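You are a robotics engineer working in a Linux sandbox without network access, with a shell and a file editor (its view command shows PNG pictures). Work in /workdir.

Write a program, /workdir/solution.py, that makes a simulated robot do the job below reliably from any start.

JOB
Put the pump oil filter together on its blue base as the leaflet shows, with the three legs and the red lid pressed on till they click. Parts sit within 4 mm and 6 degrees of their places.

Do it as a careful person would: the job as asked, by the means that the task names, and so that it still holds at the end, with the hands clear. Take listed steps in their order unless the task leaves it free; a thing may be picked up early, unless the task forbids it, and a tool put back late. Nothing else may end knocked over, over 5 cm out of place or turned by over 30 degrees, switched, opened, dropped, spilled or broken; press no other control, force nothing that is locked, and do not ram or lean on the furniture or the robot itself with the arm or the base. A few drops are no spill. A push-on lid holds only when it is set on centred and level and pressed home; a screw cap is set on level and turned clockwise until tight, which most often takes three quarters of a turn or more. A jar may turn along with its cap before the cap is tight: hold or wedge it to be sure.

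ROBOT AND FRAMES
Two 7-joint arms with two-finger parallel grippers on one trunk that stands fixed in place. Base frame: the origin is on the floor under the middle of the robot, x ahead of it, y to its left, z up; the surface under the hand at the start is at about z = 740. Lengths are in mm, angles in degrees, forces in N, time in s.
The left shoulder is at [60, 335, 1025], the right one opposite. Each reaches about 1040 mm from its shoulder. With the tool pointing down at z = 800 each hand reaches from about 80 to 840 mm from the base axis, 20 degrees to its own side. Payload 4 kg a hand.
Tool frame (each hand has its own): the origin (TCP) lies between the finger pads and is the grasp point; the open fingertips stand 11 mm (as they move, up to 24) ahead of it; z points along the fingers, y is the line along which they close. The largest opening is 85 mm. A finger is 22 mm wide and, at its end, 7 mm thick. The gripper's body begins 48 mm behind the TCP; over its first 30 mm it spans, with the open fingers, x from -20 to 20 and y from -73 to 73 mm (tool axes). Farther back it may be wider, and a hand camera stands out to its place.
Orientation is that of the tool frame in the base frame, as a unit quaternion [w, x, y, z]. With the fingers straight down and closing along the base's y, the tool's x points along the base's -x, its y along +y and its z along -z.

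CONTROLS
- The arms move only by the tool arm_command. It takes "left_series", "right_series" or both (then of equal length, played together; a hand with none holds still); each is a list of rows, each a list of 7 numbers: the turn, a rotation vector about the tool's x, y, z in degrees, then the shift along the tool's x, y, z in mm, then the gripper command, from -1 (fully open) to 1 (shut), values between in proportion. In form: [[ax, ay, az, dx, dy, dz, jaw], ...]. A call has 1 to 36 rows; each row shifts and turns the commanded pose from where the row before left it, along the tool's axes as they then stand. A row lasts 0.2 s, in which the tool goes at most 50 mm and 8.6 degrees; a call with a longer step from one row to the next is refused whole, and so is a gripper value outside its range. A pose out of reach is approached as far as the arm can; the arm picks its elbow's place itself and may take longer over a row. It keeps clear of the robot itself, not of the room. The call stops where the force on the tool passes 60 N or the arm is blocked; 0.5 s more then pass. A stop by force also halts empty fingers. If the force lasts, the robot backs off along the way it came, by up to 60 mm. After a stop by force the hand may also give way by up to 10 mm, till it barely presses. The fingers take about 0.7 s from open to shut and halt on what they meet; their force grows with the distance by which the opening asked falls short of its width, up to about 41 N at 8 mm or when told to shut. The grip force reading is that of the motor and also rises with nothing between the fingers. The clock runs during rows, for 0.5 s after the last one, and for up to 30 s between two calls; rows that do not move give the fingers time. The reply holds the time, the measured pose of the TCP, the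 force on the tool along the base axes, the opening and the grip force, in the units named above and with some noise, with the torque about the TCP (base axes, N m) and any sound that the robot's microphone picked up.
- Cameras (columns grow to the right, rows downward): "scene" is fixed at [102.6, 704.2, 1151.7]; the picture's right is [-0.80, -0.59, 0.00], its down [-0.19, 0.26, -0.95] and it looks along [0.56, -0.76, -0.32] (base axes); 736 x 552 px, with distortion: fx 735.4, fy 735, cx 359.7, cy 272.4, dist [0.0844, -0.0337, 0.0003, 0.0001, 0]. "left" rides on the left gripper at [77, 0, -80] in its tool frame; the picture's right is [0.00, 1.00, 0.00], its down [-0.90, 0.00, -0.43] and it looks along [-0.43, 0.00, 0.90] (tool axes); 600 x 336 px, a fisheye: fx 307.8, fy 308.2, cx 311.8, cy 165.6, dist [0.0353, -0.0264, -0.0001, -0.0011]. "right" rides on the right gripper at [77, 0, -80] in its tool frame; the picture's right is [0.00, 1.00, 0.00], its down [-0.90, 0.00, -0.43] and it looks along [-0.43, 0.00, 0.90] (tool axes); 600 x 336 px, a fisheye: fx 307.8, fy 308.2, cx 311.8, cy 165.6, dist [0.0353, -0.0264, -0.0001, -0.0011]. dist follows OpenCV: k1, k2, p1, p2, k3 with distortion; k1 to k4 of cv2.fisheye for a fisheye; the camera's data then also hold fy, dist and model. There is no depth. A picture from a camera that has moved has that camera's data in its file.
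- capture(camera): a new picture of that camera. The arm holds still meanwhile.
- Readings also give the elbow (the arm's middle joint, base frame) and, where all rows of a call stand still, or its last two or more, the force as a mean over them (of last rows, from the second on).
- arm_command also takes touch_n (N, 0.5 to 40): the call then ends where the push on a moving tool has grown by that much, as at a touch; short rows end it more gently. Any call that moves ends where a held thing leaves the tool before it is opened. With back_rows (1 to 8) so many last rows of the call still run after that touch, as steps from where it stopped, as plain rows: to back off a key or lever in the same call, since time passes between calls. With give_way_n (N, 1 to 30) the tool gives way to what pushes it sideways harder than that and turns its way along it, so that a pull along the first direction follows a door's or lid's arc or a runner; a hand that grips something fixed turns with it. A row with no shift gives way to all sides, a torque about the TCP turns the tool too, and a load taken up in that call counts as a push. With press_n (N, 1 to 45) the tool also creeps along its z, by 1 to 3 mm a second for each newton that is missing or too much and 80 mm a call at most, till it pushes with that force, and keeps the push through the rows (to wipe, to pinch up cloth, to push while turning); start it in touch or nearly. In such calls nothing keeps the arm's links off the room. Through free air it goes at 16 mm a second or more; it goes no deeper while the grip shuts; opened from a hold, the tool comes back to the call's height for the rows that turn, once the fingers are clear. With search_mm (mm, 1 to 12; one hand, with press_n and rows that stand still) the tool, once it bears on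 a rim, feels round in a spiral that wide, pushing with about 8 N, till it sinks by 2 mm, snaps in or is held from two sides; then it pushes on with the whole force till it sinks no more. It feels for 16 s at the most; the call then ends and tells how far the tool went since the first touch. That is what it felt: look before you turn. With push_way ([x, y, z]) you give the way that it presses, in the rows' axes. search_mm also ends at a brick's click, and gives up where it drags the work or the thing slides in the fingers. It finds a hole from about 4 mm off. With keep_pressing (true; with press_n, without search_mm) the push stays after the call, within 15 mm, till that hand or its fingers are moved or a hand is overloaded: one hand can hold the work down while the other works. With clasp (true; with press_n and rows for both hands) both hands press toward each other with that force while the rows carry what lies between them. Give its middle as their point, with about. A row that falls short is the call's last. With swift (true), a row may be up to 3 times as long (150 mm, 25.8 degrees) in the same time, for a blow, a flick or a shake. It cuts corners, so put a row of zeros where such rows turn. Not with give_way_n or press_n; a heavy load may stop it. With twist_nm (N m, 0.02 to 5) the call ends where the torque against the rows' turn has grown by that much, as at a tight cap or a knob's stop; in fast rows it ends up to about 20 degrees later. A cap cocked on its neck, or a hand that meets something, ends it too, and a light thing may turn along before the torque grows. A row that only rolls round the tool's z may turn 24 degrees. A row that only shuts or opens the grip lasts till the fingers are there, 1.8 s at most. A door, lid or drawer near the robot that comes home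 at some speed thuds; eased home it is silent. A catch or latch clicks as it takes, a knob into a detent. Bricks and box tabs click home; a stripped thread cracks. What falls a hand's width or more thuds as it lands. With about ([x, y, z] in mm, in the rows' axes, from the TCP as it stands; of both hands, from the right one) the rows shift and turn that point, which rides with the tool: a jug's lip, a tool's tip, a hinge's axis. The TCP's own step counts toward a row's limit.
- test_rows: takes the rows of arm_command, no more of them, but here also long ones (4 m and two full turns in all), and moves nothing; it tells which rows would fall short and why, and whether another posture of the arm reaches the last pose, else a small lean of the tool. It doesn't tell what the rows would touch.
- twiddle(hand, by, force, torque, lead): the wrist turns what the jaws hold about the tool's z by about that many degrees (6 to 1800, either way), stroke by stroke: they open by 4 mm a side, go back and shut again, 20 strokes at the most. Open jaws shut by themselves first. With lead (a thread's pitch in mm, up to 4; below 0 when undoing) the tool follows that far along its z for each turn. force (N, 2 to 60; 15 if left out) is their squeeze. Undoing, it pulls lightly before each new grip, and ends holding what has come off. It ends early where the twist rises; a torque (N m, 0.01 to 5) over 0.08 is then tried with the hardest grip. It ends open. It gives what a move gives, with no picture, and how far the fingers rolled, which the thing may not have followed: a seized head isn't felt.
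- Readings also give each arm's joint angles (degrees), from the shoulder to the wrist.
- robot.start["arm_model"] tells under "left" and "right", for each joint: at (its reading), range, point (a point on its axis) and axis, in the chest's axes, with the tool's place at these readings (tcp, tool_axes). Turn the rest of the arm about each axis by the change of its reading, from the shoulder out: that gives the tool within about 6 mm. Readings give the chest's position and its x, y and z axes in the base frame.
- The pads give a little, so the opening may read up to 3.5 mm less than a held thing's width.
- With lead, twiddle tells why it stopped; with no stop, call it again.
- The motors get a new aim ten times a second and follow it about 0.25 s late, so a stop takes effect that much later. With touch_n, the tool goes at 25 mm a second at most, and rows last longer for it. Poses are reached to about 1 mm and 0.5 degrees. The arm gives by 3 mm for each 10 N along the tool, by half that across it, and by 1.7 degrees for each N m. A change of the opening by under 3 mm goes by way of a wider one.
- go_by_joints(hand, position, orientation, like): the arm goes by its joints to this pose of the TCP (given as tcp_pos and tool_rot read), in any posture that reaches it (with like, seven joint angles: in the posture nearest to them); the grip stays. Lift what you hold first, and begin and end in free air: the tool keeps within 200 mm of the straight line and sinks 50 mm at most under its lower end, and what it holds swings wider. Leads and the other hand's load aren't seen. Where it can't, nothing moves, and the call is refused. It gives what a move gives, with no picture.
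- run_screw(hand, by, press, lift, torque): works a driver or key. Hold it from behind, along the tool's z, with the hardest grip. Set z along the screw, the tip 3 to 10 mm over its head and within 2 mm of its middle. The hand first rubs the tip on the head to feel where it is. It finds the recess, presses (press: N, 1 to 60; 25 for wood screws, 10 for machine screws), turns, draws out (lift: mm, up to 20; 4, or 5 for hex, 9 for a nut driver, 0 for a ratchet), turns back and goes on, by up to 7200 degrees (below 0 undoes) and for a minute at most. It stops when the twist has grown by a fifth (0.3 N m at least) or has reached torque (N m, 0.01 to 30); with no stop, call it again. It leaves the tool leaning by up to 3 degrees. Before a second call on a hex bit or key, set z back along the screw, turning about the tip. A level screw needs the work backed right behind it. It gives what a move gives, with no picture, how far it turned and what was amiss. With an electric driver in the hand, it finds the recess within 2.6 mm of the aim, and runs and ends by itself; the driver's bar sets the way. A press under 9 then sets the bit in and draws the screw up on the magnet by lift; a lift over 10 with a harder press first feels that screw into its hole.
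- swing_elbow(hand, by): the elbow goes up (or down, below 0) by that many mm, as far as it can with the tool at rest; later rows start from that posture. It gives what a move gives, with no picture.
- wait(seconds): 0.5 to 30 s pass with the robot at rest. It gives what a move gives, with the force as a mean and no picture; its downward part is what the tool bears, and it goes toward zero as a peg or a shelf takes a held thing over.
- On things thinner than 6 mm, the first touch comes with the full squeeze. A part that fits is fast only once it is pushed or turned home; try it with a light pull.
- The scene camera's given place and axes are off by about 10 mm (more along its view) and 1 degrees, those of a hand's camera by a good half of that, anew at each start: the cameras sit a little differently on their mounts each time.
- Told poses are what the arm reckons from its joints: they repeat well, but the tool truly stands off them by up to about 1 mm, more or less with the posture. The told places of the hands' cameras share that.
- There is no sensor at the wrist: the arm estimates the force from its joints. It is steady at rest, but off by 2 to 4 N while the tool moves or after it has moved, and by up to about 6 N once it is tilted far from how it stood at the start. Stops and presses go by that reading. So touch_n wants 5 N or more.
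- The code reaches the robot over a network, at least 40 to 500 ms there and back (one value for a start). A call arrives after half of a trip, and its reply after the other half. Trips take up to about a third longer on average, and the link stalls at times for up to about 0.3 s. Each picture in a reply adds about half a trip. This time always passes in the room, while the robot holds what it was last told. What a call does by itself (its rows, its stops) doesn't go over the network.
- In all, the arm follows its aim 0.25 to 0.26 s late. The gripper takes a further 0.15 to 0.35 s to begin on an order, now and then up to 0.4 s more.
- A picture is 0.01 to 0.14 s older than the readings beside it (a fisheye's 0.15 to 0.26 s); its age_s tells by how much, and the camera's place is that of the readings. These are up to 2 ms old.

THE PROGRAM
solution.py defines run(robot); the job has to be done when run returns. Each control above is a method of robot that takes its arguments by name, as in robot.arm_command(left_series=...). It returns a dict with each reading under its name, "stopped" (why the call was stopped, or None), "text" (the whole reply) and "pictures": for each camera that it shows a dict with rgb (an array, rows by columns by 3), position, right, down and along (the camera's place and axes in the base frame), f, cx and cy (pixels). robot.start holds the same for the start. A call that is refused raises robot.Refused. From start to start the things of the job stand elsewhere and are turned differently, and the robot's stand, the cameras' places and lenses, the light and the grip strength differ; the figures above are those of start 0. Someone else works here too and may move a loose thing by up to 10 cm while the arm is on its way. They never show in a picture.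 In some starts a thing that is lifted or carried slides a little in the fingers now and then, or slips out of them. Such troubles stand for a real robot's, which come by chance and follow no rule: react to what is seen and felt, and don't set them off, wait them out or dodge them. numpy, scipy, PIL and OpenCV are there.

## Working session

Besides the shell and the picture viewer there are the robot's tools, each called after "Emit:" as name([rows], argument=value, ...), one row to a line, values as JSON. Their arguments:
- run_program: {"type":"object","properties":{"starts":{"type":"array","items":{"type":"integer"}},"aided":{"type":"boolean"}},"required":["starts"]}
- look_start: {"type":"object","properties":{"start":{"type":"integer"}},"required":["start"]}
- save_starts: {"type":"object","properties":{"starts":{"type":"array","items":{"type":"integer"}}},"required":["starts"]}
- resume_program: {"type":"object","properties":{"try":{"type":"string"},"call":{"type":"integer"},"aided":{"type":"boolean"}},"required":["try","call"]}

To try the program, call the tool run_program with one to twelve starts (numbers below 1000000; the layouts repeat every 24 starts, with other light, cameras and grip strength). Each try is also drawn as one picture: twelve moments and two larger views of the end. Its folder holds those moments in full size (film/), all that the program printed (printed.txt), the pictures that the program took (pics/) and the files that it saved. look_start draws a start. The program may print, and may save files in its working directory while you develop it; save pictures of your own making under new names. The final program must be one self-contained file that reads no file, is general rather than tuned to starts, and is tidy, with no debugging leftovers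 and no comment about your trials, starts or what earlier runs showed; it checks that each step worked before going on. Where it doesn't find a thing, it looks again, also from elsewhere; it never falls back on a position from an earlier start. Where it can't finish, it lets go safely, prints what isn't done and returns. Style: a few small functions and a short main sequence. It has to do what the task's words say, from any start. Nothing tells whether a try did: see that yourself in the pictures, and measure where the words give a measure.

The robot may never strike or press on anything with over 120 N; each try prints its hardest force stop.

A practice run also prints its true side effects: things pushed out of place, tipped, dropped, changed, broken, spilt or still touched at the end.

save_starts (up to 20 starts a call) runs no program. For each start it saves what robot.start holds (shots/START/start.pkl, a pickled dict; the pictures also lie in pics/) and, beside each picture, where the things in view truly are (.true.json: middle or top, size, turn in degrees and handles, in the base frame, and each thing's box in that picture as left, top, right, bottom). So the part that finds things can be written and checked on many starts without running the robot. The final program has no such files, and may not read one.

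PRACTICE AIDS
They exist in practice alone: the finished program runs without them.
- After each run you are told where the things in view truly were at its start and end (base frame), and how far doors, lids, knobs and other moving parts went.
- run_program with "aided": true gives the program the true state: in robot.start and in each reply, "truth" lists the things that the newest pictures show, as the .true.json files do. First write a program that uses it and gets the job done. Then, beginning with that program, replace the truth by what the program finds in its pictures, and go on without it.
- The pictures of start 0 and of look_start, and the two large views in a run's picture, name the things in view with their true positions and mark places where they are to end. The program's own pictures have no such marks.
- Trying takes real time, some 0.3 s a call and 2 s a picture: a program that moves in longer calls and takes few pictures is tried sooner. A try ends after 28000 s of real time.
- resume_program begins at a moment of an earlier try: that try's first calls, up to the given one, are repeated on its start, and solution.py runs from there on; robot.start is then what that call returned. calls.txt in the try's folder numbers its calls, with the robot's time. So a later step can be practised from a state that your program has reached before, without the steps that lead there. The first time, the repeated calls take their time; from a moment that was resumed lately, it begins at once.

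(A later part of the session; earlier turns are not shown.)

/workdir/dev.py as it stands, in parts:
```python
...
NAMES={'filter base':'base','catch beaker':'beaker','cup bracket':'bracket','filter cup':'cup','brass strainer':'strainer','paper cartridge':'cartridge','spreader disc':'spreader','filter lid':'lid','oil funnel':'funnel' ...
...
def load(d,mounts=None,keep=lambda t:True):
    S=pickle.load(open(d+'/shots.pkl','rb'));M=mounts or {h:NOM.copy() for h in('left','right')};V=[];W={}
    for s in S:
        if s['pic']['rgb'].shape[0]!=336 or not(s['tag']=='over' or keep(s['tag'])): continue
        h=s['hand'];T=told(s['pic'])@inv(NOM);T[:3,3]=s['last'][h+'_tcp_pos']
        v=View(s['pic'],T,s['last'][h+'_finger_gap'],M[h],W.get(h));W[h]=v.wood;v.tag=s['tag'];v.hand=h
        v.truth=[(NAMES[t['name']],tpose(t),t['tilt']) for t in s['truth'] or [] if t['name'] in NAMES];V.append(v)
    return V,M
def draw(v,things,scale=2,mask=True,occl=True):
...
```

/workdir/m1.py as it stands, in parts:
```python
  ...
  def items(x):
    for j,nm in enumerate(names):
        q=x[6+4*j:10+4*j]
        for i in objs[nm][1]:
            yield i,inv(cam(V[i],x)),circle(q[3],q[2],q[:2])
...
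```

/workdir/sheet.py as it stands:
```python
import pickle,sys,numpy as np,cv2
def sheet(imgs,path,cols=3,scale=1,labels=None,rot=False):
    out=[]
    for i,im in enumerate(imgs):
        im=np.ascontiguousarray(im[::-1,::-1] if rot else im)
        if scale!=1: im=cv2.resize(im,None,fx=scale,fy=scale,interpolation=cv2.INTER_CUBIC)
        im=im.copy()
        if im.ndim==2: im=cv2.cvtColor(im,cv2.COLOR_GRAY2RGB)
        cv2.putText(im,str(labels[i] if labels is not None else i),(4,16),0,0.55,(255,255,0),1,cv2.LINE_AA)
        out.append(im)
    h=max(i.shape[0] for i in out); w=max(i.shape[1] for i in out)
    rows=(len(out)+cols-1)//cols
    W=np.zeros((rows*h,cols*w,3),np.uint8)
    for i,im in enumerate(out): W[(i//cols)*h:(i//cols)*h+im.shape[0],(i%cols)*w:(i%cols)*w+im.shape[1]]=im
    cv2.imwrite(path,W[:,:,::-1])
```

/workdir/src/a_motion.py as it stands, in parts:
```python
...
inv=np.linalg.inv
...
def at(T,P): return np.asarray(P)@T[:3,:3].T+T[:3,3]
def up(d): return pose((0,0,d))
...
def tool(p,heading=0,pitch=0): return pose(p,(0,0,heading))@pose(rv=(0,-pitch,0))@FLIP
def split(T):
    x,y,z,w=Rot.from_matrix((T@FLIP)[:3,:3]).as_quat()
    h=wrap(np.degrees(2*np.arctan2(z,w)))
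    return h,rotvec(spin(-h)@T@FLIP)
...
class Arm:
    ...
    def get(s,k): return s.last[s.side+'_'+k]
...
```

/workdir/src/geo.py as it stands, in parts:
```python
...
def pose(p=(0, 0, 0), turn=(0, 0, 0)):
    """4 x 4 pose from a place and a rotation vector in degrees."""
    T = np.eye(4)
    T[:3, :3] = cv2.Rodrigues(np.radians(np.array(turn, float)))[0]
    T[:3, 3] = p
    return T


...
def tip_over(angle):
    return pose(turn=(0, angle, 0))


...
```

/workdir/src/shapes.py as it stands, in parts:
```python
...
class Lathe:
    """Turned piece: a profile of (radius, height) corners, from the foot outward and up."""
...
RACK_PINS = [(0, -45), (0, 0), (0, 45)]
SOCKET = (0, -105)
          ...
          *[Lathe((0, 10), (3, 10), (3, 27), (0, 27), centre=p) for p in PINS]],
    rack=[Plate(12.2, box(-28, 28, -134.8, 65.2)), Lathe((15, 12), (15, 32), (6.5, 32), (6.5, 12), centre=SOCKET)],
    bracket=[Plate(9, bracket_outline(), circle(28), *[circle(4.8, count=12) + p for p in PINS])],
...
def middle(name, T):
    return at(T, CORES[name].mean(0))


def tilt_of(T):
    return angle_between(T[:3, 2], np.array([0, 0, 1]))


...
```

```bash
cd /workdir; python - <<'E'
s=open('src/see.py').read()
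i=s.index('def refine(');j=s.index('def match(')
s=s[:i]+'''def refine(name, T, views, slack, others=(), frame=None):
    """Fit a part's pose to the edges in the views; slack is the doubt about it along and about the frame's axes."""
    frame = pose(middle(name, T)) if frame is None else frame
    local, slack, x = inv(frame) @ T, np.array(slack, float), np.zeros(6)
    for turn, reach in enumerate((3, 2, 2, 1.5, 1, 1)):
        poses = np.array([frame @ pose(y[:3], y[3:]) @ local for y in x + np.eye(7, 6, -1) * 0.01])
        if turn % 3 == 0:
            outlines = [v.outline(name, poses[0], others) for v in views]
        H, g = np.diag(slack ** -2), -x / slack ** 2
        for view, outline in zip(views, outlines):
            pixels, normals = view.trace(poses, *outline)
            miss, weight = view.nearest_edges(pixels[0], normals[0], reach)
            weight /= (1 + (miss / reach) ** 2) ** 2
            J = ((pixels[1:] - pixels[0]) * normals[0]).sum(2) / 0.01
            H, g = H + J * weight @ J.T, g + J @ (weight * miss)
        x = x + np.linalg.solve(H, g)
    return frame @ pose(x[:3], x[3:]) @ local


'''+s[j:]
s+='''

def recheck(name, T, views, others=()):
    """Score and fitted pose of a part that is expected at about T."""
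    fits = [refine(name, X, views, LEVEL, others) for X in (T, sweep(name, T, views, others, 6))]
    return max(((score(name, X, views, others), X) for X in fits), key=lambda f: f[0])


def in_fingers(name, T, view, others=()):
    """Score and fitted pose of a held part that was last known at T; it may have slid or swung since."""
    grip = view.tool @ up(fingertip(view.gap) - 10)
    kept = refine(name, T, [view], (0.2, 0.2, 0.2, 0.2, 0.1, 0.2), others, grip)
    poses = np.array([up(-drop) @ grip @ tip_over(swing) @ inv(grip) @ T
                      for drop in range(-6, 36, 2) for swing in range(-12, 13, 2)])
    start = poses[match(name, poses, [view], others, coarse=1).argmax()]
    slid = refine(name, start, [view], (0.5, 0.2, 5, 0.2, 3, 0.2), others, grip)
    a, b = (score(name, X, [view], others) for X in (kept, slid))
    return (b, slid) if b > a + 0.03 else (a, kept)
'''
open('src/see.py','w').write(s)
s=open('src/shapes.py').read()
s=s.replace('''(6.5, 32), (6.5, 12), centre=SOCKET)],''','''(6.5, 32), (6.5, 12), centre=SOCKET),
          *[Lathe((0, 12), (3, 12), (3, 28), (0, 28), centre=p) for p in RACK_PINS]],''')
open('src/shapes.py','w').write(s)
E
cat > t6.py <<'E'
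from dev import *
MS=pickle.load(open('tmp/mounts.pkl','rb'))
R={}
for d in list(MS)[int(sys.argv[1])::2]:
    V,M=load(d,MS[d]);held=None
    for v in V:
        *nm,tag=v.tag.split();nm=NAMES.get(' '.join(nm))
        if not nm: continue
        c=[(i,T,t) for i,(n,T,t) in enumerate(v.truth) if n==nm]
        if not c: continue
        i,T,tilt=min(c,key=lambda c:norm(c[1][:2,3]-v.tool[:2,3]))
        others=[(n,X) for j,(n,X,t) in enumerate(v.truth) if j!=i and t<5 and norm(X[:2,3]-T[:2,3])<150]
        if tag in('pre','at','after') and tilt<3:
            s,X=recheck(nm,pose((1.5,-1.5,0))@T,[v],others)
            F=refine(nm,T,[v],(3,3,5,2,2,2),others)
            s0,_=recheck(nm,(pose((40,30,0)) if tag!='after' else up(6))@T,[v],others)
            R.setdefault((nm,tag),[]).append([s,s0,*(X[:2,3]-T[:2,3]),F[2,3]-T[2,3],tilt_of(F)])
            if tag=='at': held=inv(v.tool)@X
        if tag in('lift','hover') and v.gap>5 and held is not None:
            s,X=in_fingers(nm,v.tool@held,v,others);P=v.tool@held
            cz={'leg':61,'beaker':39,'cup':43,'cartridge':26,'funnel':28,'lid':14}.get(nm,5)
            e=np.r_[at(X,(0,0,cz))[:2]-T[:2,3],X[2,3]-T[2,3]];e0=np.r_[at(P,(0,0,cz))[:2]-T[:2,3],P[2,3]-T[2,3]]
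            R.setdefault((nm,tag),[]).append([s,0,*e,tilt_of(X)-tilt])
            if abs(e).max()>1.5 or abs(e0).max()>2 or abs(tilt_of(X)-tilt)>1.5: print(d[-7:],nm,tag,f's {s:.2f} err',e,'prior err',e0,f'tilt {tilt_of(X):.1f} true {tilt} gap {v.gap}')
pickle.dump(R,open(f'tmp/R{sys.argv[1]}.pkl','wb'))
E
export OMP_NUM_THREADS=1; time (python t6.py 0 > tmp/o1 2>&1 &  python t6.py 1 > tmp/o2 2>&1; wait); cat tmp/o1 tmp/o2; cat > t6b.py <<'E'
from dev import *
R={}
for i in (0,1):
    for k,a in pickle.load(open(f'tmp/R{i}.pkl','rb')).items(): R.setdefault(k,[]).extend(a)
for k,a in sorted(R.items()):
    a=np.array(a);print(*k,len(a),f'score {a[:,0].min():.2f}/{np.median(a[:,0]):.2f} false {np.median(a[:,1]):.2f}/{a[:,1].max():.2f}','mean',a[:,2:].mean(0),'max',abs(a[:,2:]).max(0))
E
python t6b.py
```

```text
start11 leg lift s 0.63 err [-2.66 -0.2  -8.47] prior err [-4.12 -0.64  0.58] tilt 2.1 true 0 gap 16.0
start11 leg hover s 0.64 err [-2.58  1.5  -7.69] prior err [-3.76  2.01  0.  ] tilt 2.0 true 0 gap 16.0
start11 bracket lift s 0.90 err [-0.02  0.08  1.53] prior err [-0.06 -0.03  1.6 ] tilt 0.3 true 0 gap 28.1
start19 beaker lift s 0.82 err [-0.49 -1.02  0.82] prior err [-0.3  -2.3   0.39] tilt 0.1 true 0 gap 54.3
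start19 bracket hover s 0.86 err [-0.06 -0.06  5.83] prior err [0.05 0.59 9.17] tilt 3.9 true 4 gap 27.9
start19 funnel hover s 0.65 err [ 0.65 -1.52  0.18] prior err [ 0.69 -1.63  0.12] tilt 0.1 true 0 gap 55.2
start21 strainer hover s 0.80 err [0.06 0.07 0.16] prior err [ 1.01 -0.58  1.01] tilt 4.4 true 0 gap 42.8
_start3 beaker lift s 0.81 err [1.55 0.54 0.83] prior err [1.56 1.96 0.77] tilt 0.3 true 0 gap 54.1
_start3 leg lift s 0.71 err [2.18 0.47 0.03] prior err [2.14 0.58 0.11] tilt 0.7 true 1 gap 16.0
_start3 leg lift s 0.57 err [ 0.36  0.14 -1.78] prior err [ 0.91  0.16 21.2 ] tilt 0.2 true 1 gap 15.7
_start3 leg hover s 0.59 err [0.49 0.24 2.32] prior err [ 1.93  0.25 21.61] tilt 2.0 true 0 gap 15.7
_start3 bracket hover s 0.88 err [ 0.9  -1.85 -1.17] prior err [ 0.66 -1.54 -0.04] tilt 0.3 true 0 gap 25.9
_start3 cup lift s 0.67 err [-0.04 -1.7   0.09] prior err [ 0.16 -2.2   0.6 ] tilt 0.3 true 0 gap 53.6
start12 leg lift s 0.69 err [-1.28 -0.68 -0.67] prior err [-0.79 -0.35 31.5 ] tilt 3.5 true 2 gap 8.0
start16 cup lift s 0.65 err [ 0.07 -1.35  1.  ] prior err [ 0.17 -2.73  1.2 ] tilt 0.7 true 0 gap 53.5
start16 strainer lift s 0.55 err [ 1.18 -2.12  1.03] prior err [ 1.35 -2.36  1.01] tilt 0.4 true 0 gap 44.6
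start16 strainer hover s 0.56 err [ 1.02 -2.06  1.25] prior err [ 1.03 -2.47  1.31] tilt 0.4 true 1 gap 44.6
start20 beaker lift s 0.70 err [ 2.27 -1.69  4.54] prior err [ 2.62 -2.05  0.54] tilt 1.2 true 0 gap 54.8
start20 beaker hover s 0.61 err [ 0.52 -1.57  5.15] prior err [ 0.72 -2.44  0.6 ] tilt 2.1 true 0 gap 54.8
start22 bracket hover s 0.88 err [0.43 0.33 1.86] prior err [0.78 0.35 2.27] tilt 0.5 true 1 gap 26.0
_start4 leg hover s 0.66 err [-1.07  0.67  2.54] prior err [-0.01 -0.3  -0.2 ] tilt 3.0 true 0 gap 16.1
_start4 leg hover s 0.65 err [ 1.02 -0.7   2.  ] prior err [ 0.43 -0.56  2.26] tilt 0.4 true 0 gap 16.1
_start4 cup lift s 0.57 err [-0.97  0.05 -0.38] prior err [-2.37 -0.94  0.6 ] tilt 0.1 true 0 gap 54.1
_start4 cup hover s 0.60 err [-0.51  0.44  1.78] prior err [-2.51  0.16  0.51] tilt 2.2 true 0 gap 54.1
_start4 funnel lift s 0.74 err [-0.08  1.61 -0.17] prior err [-0.6   2.15  0.42] tilt 1.7 true 0 gap 54.1
_start4 funnel hover s 0.72 err [0.37 1.08 0.4 ] prior err [-0.47  2.03  0.4 ] tilt 2.8 true 0 gap 54.1
_start7 beaker hover s 0.73 err [ 0.84 -0.62  1.94] prior err [ 1.28 -0.6   5.69] tilt 1.1 true 1 gap 53.9
_start7 leg hover s 0.48 err [-1.28  2.11  3.85] prior err [0.85 0.17 1.4 ] tilt 5.5 true 0 gap 15.9
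beaker after 14 score 0.87/0.91 false 0.84/0.93 mean [-0.16 -0.03  0.91  0.34] max [0.64 0.74 2.23 0.69]
beaker at 12 score 0.55/0.84 false 0.04/0.10 mean [ 0.07 -0.02  0.48  0.23] max [1.82 1.45 1.5  0.43]
beaker hover 12 score 0.61/0.85 false 0.00/0.00 mean [ 0.28 -0.22  1.05  0.22] max [0.84 1.57 5.15 2.1 ]
beaker lift 12 score 0.70/0.82 false 0.00/0.00 mean [ 0.17 -0.18  1.14  0.04] max [2.27 1.69 4.54 1.2 ]
beaker pre 15 score 0.79/0.91 false 0.04/0.12 mean [-0.12  0.14  0.22  0.21] max [1.47 0.87 1.07 0.51]
bracket after 11 score 0.80/0.83 false 0.56/0.67 mean [ 0.47 -0.33 -0.68  0.35] max [1.67 1.37 1.83 0.55]
bracket at 9 score 0.86/0.90 false 0.09/0.16 mean [ 0.03 -0.1  -0.13  0.18] max [0.96 0.64 0.86 0.33]
bracket hover 9 score 0.81/0.86 false 0.00/0.00 mean [ 0.16 -0.34  1.14  0.07] max [0.9  1.85 5.83 0.53]
bracket lift 9 score 0.88/0.90 false 0.00/0.00 mean [-0.06 -0.16  0.37  0.13] max [0.51 1.11 1.53 0.32]
bracket pre 11 score 0.88/0.90 false 0.10/0.21 mean [ 0.12 -0.1  -0.46  0.27] max [0.56 1.   1.05 0.45]
cartridge after 10 score 0.70/0.74 false 0.75/0.81 mean [0.16 0.22 2.81 1.93] max [0.41 1.13 4.09 3.32]
cartridge at 8 score 0.61/0.72 false 0.05/0.08 mean [ 0.02 -0.11  0.88  0.34] max [0.71 0.77 1.68 0.52]
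cartridge hover 8 score 0.64/0.73 false 0.00/0.00 mean [ 0.17 -0.29  0.24  0.18] max [0.76 0.9  0.73 0.5 ]
cartridge lift 8 score 0.53/0.68 false 0.00/0.00 mean [0.22 0.06 0.28 0.05] max [0.91 0.46 1.12 0.4 ]
cartridge pre 10 score 0.73/0.78 false 0.03/0.09 mean [0.16 0.14 1.49 0.29] max [0.6  0.43 2.7  0.66]
cup after 10 score 0.65/0.70 false 0.63/0.71 mean [0.32 0.07 0.86 0.23] max [0.96 1.25 1.47 0.47]
cup at 9 score 0.44/0.60 false 0.04/0.09 mean [ 0.2  -0.77 -0.16  0.33] max [1.35 1.24 1.03 1.09]
cup hover 8 score 0.60/0.67 false 0.00/0.00 mean [0.38 0.1  0.53 0.44] max [1.42 1.13 1.78 2.19]
cup lift 9 score 0.57/0.66 false 0.00/0.00 mean [ 0.07 -0.62  0.37  0.13] max [0.97 1.7  1.   0.66]
cup pre 11 score 0.64/0.71 false 0.04/0.10 mean [ 0.47 -0.17 -0.38  0.28] max [0.91 0.92 1.64 0.91]
funnel after 8 score 0.87/0.89 false 0.69/0.89 mean [-0.03  0.15  0.05  0.76] max [0.8  1.16 1.53 1.38]
funnel at 8 score 0.63/0.87 false 0.04/0.07 mean [-0.18  0.13  0.13  0.4 ] max [1.53 1.44 0.9  0.72]
funnel hover 8 score 0.65/0.83 false 0.00/0.00 mean [ 0.17 -0.05  0.53  0.35] max [0.65 1.52 1.24 2.77]
funnel lift 8 score 0.74/0.85 false 0.00/0.00 mean [ 0.04  0.07  0.46 -0.04] max [1.43 1.61 0.99 1.7 ]
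funnel pre 9 score 0.76/0.87 false 0.05/0.08 mean [ 0.09  0.03 -0.47  0.63] max [1.48 1.21 1.06 1.55]
leg after 36 score 0.45/0.65 false 0.61/0.84 mean [0.06 0.13 2.04 0.52] max [1.4  1.21 5.76 2.39]
leg at 33 score 0.25/0.69 false 0.14/0.33 mean [-0.15  0.04 -0.42  0.24] max [4.29 1.01 1.93 0.52]
leg hover 30 score 0.46/0.62 false 0.00/0.00 mean [-0.07  0.11  0.23  0.56] max [2.58 2.11 7.69 5.51]
leg lift 33 score 0.54/0.67 false 0.00/0.00 mean [-0.09  0.   -0.15 -0.01] max [2.66 0.91 8.47 2.13]
leg pre 39 score 0.57/0.70 false 0.14/0.38 mean [ 0.02  0.17 -1.82  0.26] max [1.7  0.75 5.36 0.55]
lid after 9 score 0.68/0.79 false 0.62/0.70 mean [ 0.2  -0.33 -0.19  0.74] max [0.86 0.92 1.18 1.13]
lid at 8 score 0.67/0.77 false 0.04/0.06 mean [ 0.28 -0.18  0.13  0.77] max [0.73 1.06 0.54 1.38]
lid hover 8 score 0.73/0.79 false 0.00/0.00 mean [-0.06 -0.13  0.34  0.03] max [0.92 0.84 1.19 0.57]
lid lift 8 score 0.70/0.73 false 0.00/0.00 mean [ 0.08 -0.34  0.57 -0.26] max [1.05 1.23 1.14 0.64]
lid pre 9 score 0.81/0.83 false 0.05/0.07 mean [ 0.25 -0.06 -0.59  0.41] max [0.72 0.6  1.39 0.67]
spreader after 9 score 0.83/0.86 false 0.82/0.87 mean [ 0.09 -0.04  0.19  0.79] max [0.61 0.66 1.03 1.58]
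spreader at 8 score 0.70/0.82 false 0.03/0.04 mean [-0.1  -0.09  0.05  0.66] max [0.77 0.82 0.71 1.87]
spreader hover 8 score 0.68/0.75 false 0.00/0.00 mean [-0.09 -0.17  0.49  0.07] max [1.16 1.   0.9  0.59]
spreader lift 8 score 0.67/0.77 false 0.00/0.00 mean [-0.06 -0.17  0.38  0.23] max [1.   1.3  1.03 0.54]
spreader pre 10 score 0.85/0.86 false 0.02/0.05 mean [ 0.14  0.01 -0.97  0.95] max [0.67 0.42 2.14 2.13]
strainer after 10 score 0.67/0.76 false 0.76/0.82 mean [ 0.2  -0.04  0.21  0.62] max [1.32 0.98 2.44 1.1 ]
strainer at 8 score 0.68/0.78 false 0.03/0.03 mean [-0.29 -0.27 -0.03  1.18] max [1.07 1.11 0.55 1.81]
strainer hover 8 score 0.56/0.73 false 0.00/0.00 mean [-0.19 -0.53  0.5   0.44] max [1.07 2.06 1.25 4.43]
strainer lift 8 score 0.55/0.73 false 0.00/0.00 mean [ 0.16 -0.45  0.5  -0.02] max [1.18 2.12 1.33 0.54]
strainer pre 10 score 0.81/0.86 false 0.03/0.04 mean [-0.03 -0.1  -0.66  1.27] max [0.53 0.82 1.96 2.29]
real	0m21.706s
user	0m37.149s
sys	0m1.703s
```

```bash
cd /workdir; cat > t7.py <<'E'
from dev import *
MS=pickle.load(open('tmp/mounts.pkl','rb'))
ims=[];lab=[]
for d,tag,ks in (('runs/009_start11','stand leg at',(0,1,2)),('runs/009_start7','stand leg hover',(0,1,2)),('runs/009_start20','catch beaker hover',(0,)),('runs/009_start16','brass strainer hover',(0,)),('runs/009_start4','filter cup at',(0,))):
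    V,M=load(d,MS[d],lambda t:t==tag);V=[v for v in V if v.tag==tag];nm=NAMES[tag.rsplit(' ',1)[0]]
    for k in ks:
        v=V[k];n,T,t=min([x for x in v.truth if x[0]==nm],key=lambda c:norm(c[1][:2,3]-v.tool[:2,3]))
        im=draw(v,[(n,T)],2,False);ims.append(im[60:620,330:900]);lab.append(f'{d[-2:]} {tag} {score(n,T,[v]):.2f}')
sheet(ims,'tmp/a.png',3,1,lab)
E
python t7.py
```

```text
(no output)
```

View /workdir/tmp/a.png

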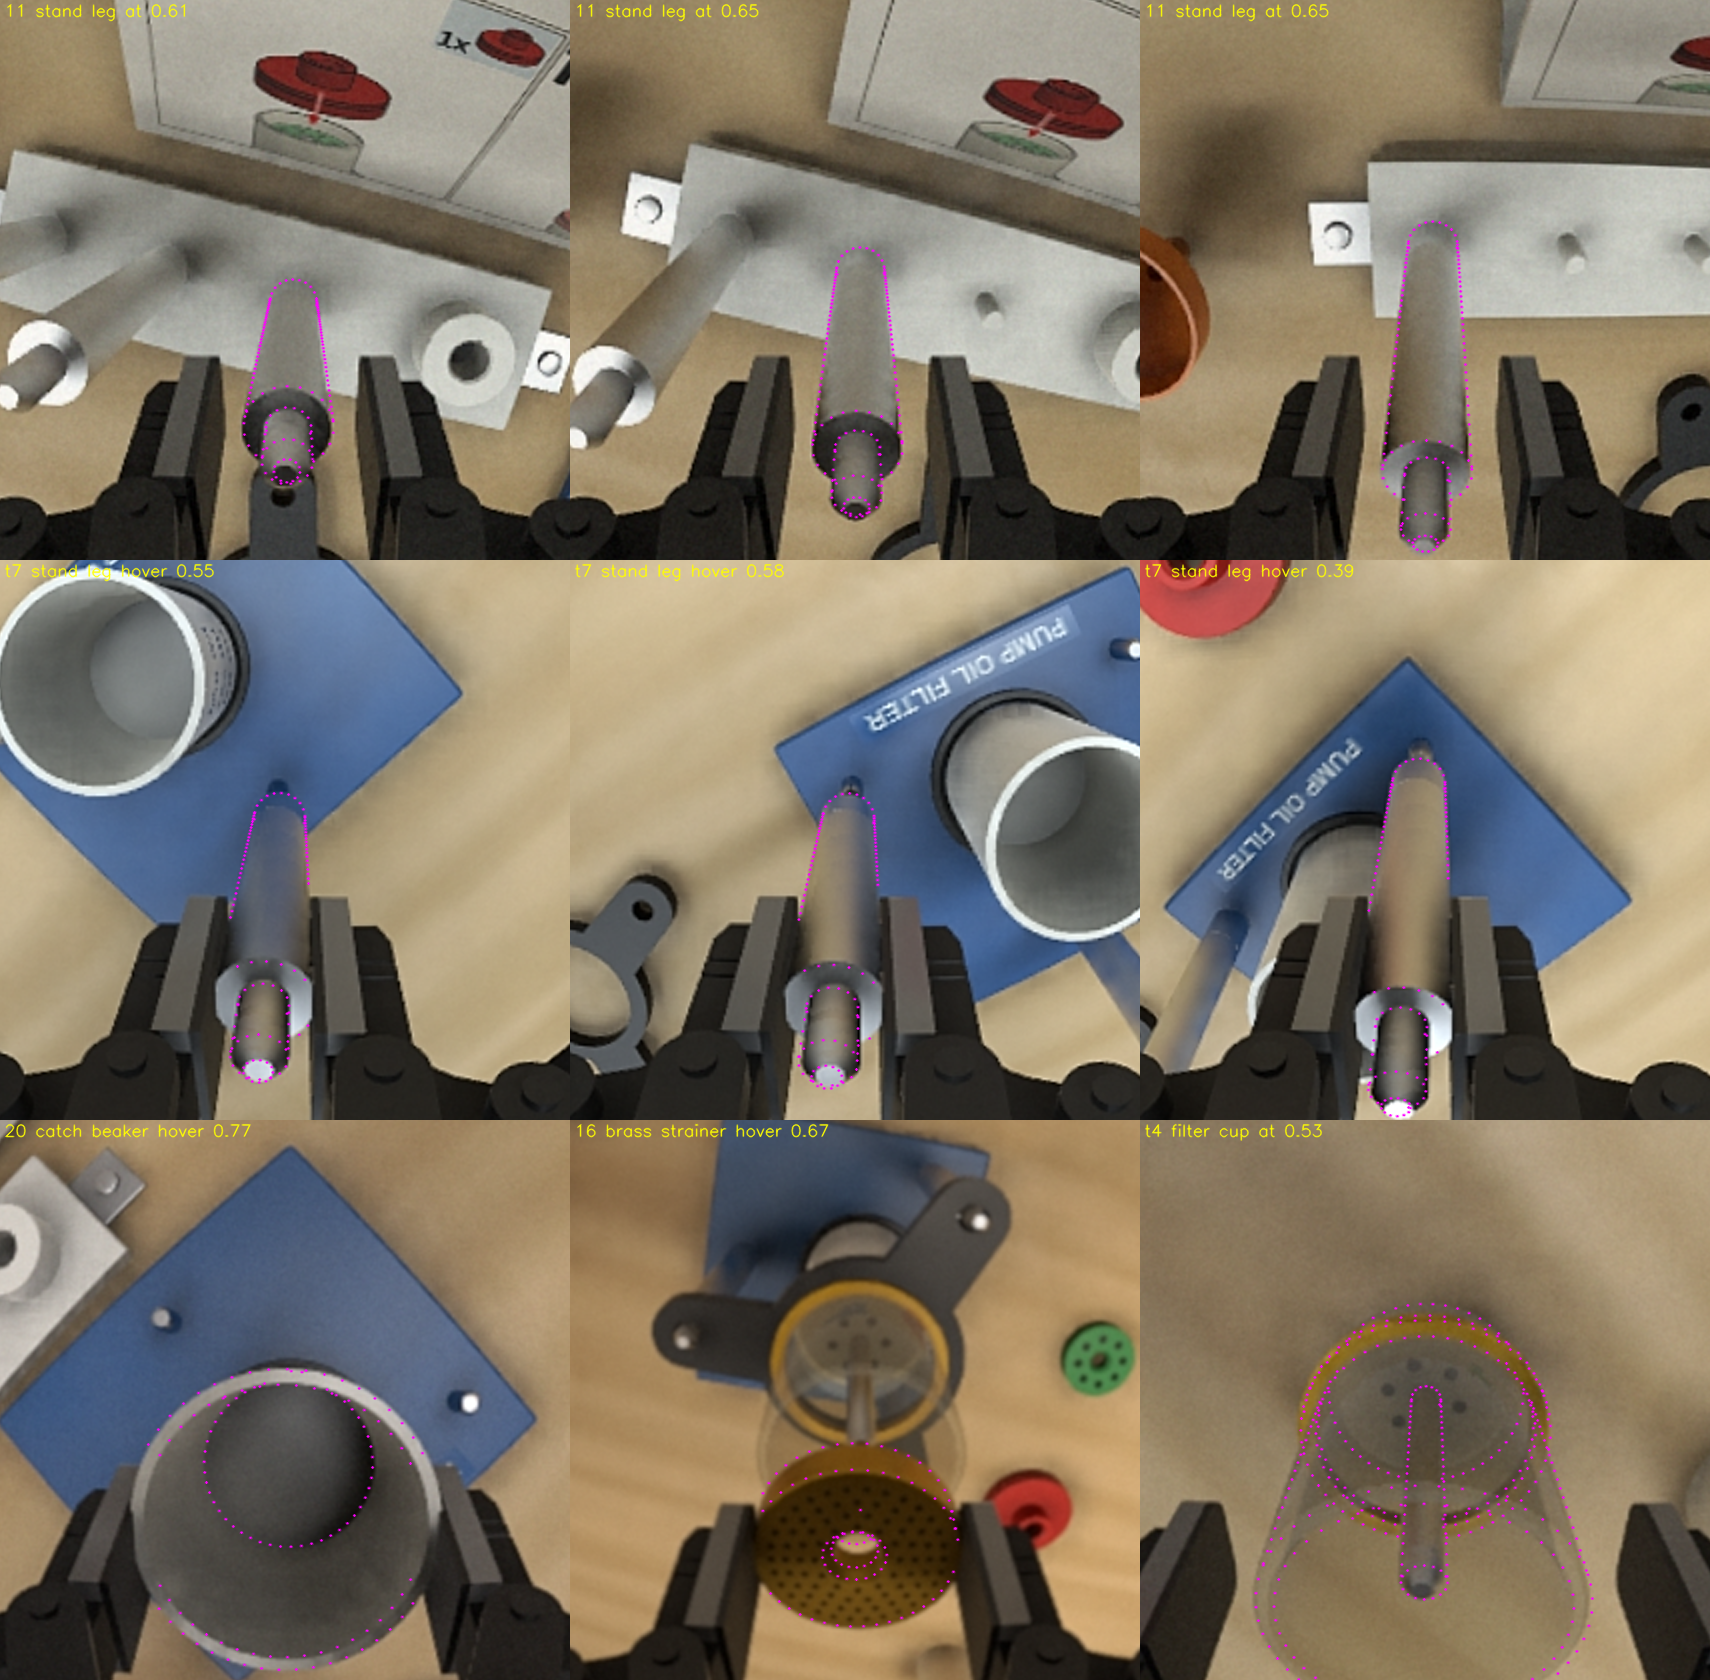

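```bash
cd /workdir; df -h . | tail -1; python - <<'E'
s=open('src/see.py').read()
i=s.index('def sweep(');j=s.index('def detect(')
s=s[:i]+'''def sweep(name, T, views, others=(), step=3):
    """The best pose on a grid of level shifts."""
    shifts = np.arange(-4, 5) * step
    poses = np.array([pose((x, y, 0)) @ T for x in shifts for y in shifts])
    return poses[match(name, poses, views, others, coarse=0.6 * step).argmax()]


def best_of(name, poses, views, others=(), handicap=0):
    """Score and pose of the best fit; all but the first have to win by the handicap."""
    scores = np.array([match(name, T[None], views, others)[0] for T in poses])
    best = np.argmax(scores + handicap * (np.arange(len(poses)) == 0))
    return scores[best], poses[best]


def recheck(name, T, views, others=()):
    """Score and fitted pose of a part that is expected at about T."""
    starts = T, sweep(name, T, views, others, 1), sweep(name, sweep(name, T, views, others), views, others, 1)
    return best_of(name, [refine(name, X, views, LEVEL, others) for X in starts], views, others, 0.01)


def settle(name, T, views, others=()):
    """Score and fitted pose of a part near T: as it would rest on the table, unless it clearly lies otherwise."""
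    starts = sweep(name, T, views, others), sweep(name, up(10) @ T, views, others)
    fits = [refine(name, starts[0], views, LEVEL, others), *[refine(name, X, views, FREE, others) for X in starts]]
    return best_of(name, fits, views, others, 0.04)


'''+s[j:s.index('def recheck(name, T, views, others=()):\n    """Score and fitted pose of a part that is expected at about T."""\n    fits')]+'''def in_fingers(name, T, view, others=()):
    """Score and fitted pose of a held part that was last known at T; it may have slid or swung since."""
    grip, loose = view.tool @ up(fingertip(view.gap) - 10), 1 if name in ROUND else 4
    moves = np.array([(drop, swing) for drop in range(-10, 40) for swing in np.linspace(-5, 5, 11) * loose ** 0.7])
    poses = np.array([up(-drop) @ grip @ tip_over(swing) @ inv(grip) @ T for drop, swing in moves])
    odds = match(name, poses, [view], others, coarse=0.6) - 0.01 * abs(moves[:, 1]) / loose
    fits = [refine(name, X, [view], np.array((0.2, 0.1, along, 0.05, 0.1, 0.1)) * loose, others, grip)
            for X, along in ((T, 0.2), (poses[odds.argmax()], 1))]
    return best_of(name, fits, [view], others, 0.03)
'''
s=s.replace("found.append(settle(name, sweep(name, T, near, others), near, others))","found.append(settle(name, T, near, others))")
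s=s.replace('''def score(name, T, views, others=()):
    return match(name, T[None], views, others)[0]


''','')
s=s.replace("(920, 560)","(960, 560)")
open('src/see.py','w').write(s)
s=open('dev.py').read()
s+='''def score(n,T,V,o=()): return match(n,T[None],V,o)[0]
'''
open('dev.py','w').write(s)
s=open('t6.py').read()
s=s.replace("if tag=='at': held=inv(v.tool)@X","""if tag=='at':
                held=inv(v.tool)@X
                if nm!='bracket': held[1,3]=0""")
open('t6.py','w').write(s)
E
export OMP_NUM_THREADS=1; time (python t6.py 0 > tmp/o1 2>&1 &  python t6.py 1 > tmp/o2 2>&1; wait); cat tmp/o1 tmp/o2; python t6b.py | grep -E "hover|leg"
```

```text
/dev/vda        252G  2.4G   79G   3% /
start11 bracket lift s 0.90 err [-0.02  0.11  1.51] prior err [-0.06 -0.03  1.6 ] tilt 0.3 true 0 gap 28.1
start19 bracket hover s 0.87 err [ 0.05 -0.1   5.93] prior err [0.04 0.58 9.17] tilt 3.7 true 4 gap 27.9
_start3 beaker lift s 0.83 err [1.58 0.39 0.9 ] prior err [1.56 0.68 0.76] tilt 0.4 true 0 gap 54.1
_start3 leg hover s 0.57 err [ 1.58  0.14 -0.17] prior err [ 1.67  0.23 -0.14] tilt 0.6 true 0 gap 16.0
_start3 leg lift s 0.70 err [2.11 0.62 0.04] prior err [2.12 0.68 0.11] tilt 0.7 true 1 gap 16.0
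_start3 leg lift s 0.63 err [ 1.3  -0.71  0.31] prior err [ 0.75 -0.44 21.2 ] tilt 1.0 true 1 gap 15.7
_start3 leg hover s 0.63 err [ 1.42 -0.54  0.93] prior err [ 1.62 -0.28 21.6 ] tilt 0.1 true 0 gap 15.7
_start3 bracket hover s 0.88 err [ 0.95 -1.99 -1.47] prior err [ 0.66 -1.54 -0.04] tilt 0.3 true 0 gap 25.9
_start3 cup lift s 0.67 err [-0.02 -1.58  0.18] prior err [ 0.14 -1.45  0.6 ] tilt 0.3 true 0 gap 53.6
start12 leg lift s 0.68 err [-2.3  -1.09 -4.37] prior err [-0.63 -0.8  31.5 ] tilt 3.0 true 2 gap 8.0
start22 bracket hover s 0.88 err [0.4  0.34 1.69] prior err [0.81 0.47 2.27] tilt 0.5 true 1 gap 26.0
_start4 leg hover s 0.65 err [-1.43  1.06  1.64] prior err [-0.36  0.01 -0.2 ] tilt 3.0 true 0 gap 16.1
_start4 leg hover s 0.65 err [ 1.12 -0.65  2.03] prior err [ 0.79 -0.27  2.26] tilt 0.4 true 0 gap 16.1
_start7 beaker hover s 0.71 err [ 0.72 -0.55  1.8 ] prior err [ 1.07 -0.81  5.69] tilt 0.6 true 1 gap 53.9
_start7 leg hover s 0.57 err [-0.31  0.18  1.96] prior err [ 0.56 -0.51  1.4 ] tilt 2.1 true 0 gap 15.9
beaker hover 12 score 0.71/0.85 false 0.00/0.00 mean [ 0.17 -0.13  0.66  0.01] max [0.72 0.73 1.8  0.66]
bracket hover 9 score 0.81/0.87 false 0.00/0.00 mean [ 0.17 -0.34  1.03  0.06] max [0.95 1.99 5.93 0.59]
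cartridge hover 8 score 0.65/0.71 false 0.00/0.00 mean [ 0.08 -0.25  0.24  0.18] max [0.68 0.69 0.78 0.67]
cup hover 8 score 0.62/0.67 false 0.00/0.00 mean [0.39 0.3  0.38 0.2 ] max [1.23 1.26 1.28 0.64]
funnel hover 8 score 0.78/0.84 false 0.00/0.00 mean [ 0.11 -0.04  0.59  0.02] max [0.62 0.71 1.24 0.8 ]
leg after 36 score 0.45/0.65 false 0.64/0.84 mean [0.04 0.12 2.04 0.52] max [1.03 1.21 5.76 2.39]
leg at 33 score 0.48/0.69 false 0.25/0.51 mean [-0.    0.12 -0.42  0.24] max [1.65 0.69 1.93 0.52]
leg hover 30 score 0.46/0.61 false 0.00/0.00 mean [ 0.06 -0.07  0.37  0.32] max [1.58 1.06 2.03 3.02]
leg lift 33 score 0.56/0.66 false 0.00/0.00 mean [ 0.05 -0.03  0.17 -0.08] max [2.3  1.09 4.37 0.99]
leg pre 39 score 0.57/0.70 false 0.23/0.47 mean [ 0.06  0.17 -1.82  0.26] max [1.7  0.75 5.36 0.55]
lid hover 8 score 0.71/0.79 false 0.00/0.00 mean [-0.2   0.    0.31  0.04] max [0.82 0.59 1.19 0.52]
spreader hover 8 score 0.64/0.72 false 0.00/0.00 mean [-0.14 -0.09  0.51  0.06] max [1.16 0.74 0.94 0.59]
strainer hover 8 score 0.67/0.72 false 0.00/0.00 mean [-0.28 -0.26  0.57 -0.05] max [0.97 1.13 1.17 0.57]
real	0m36.248s
user	1m2.665s
sys	0m2.198s
```

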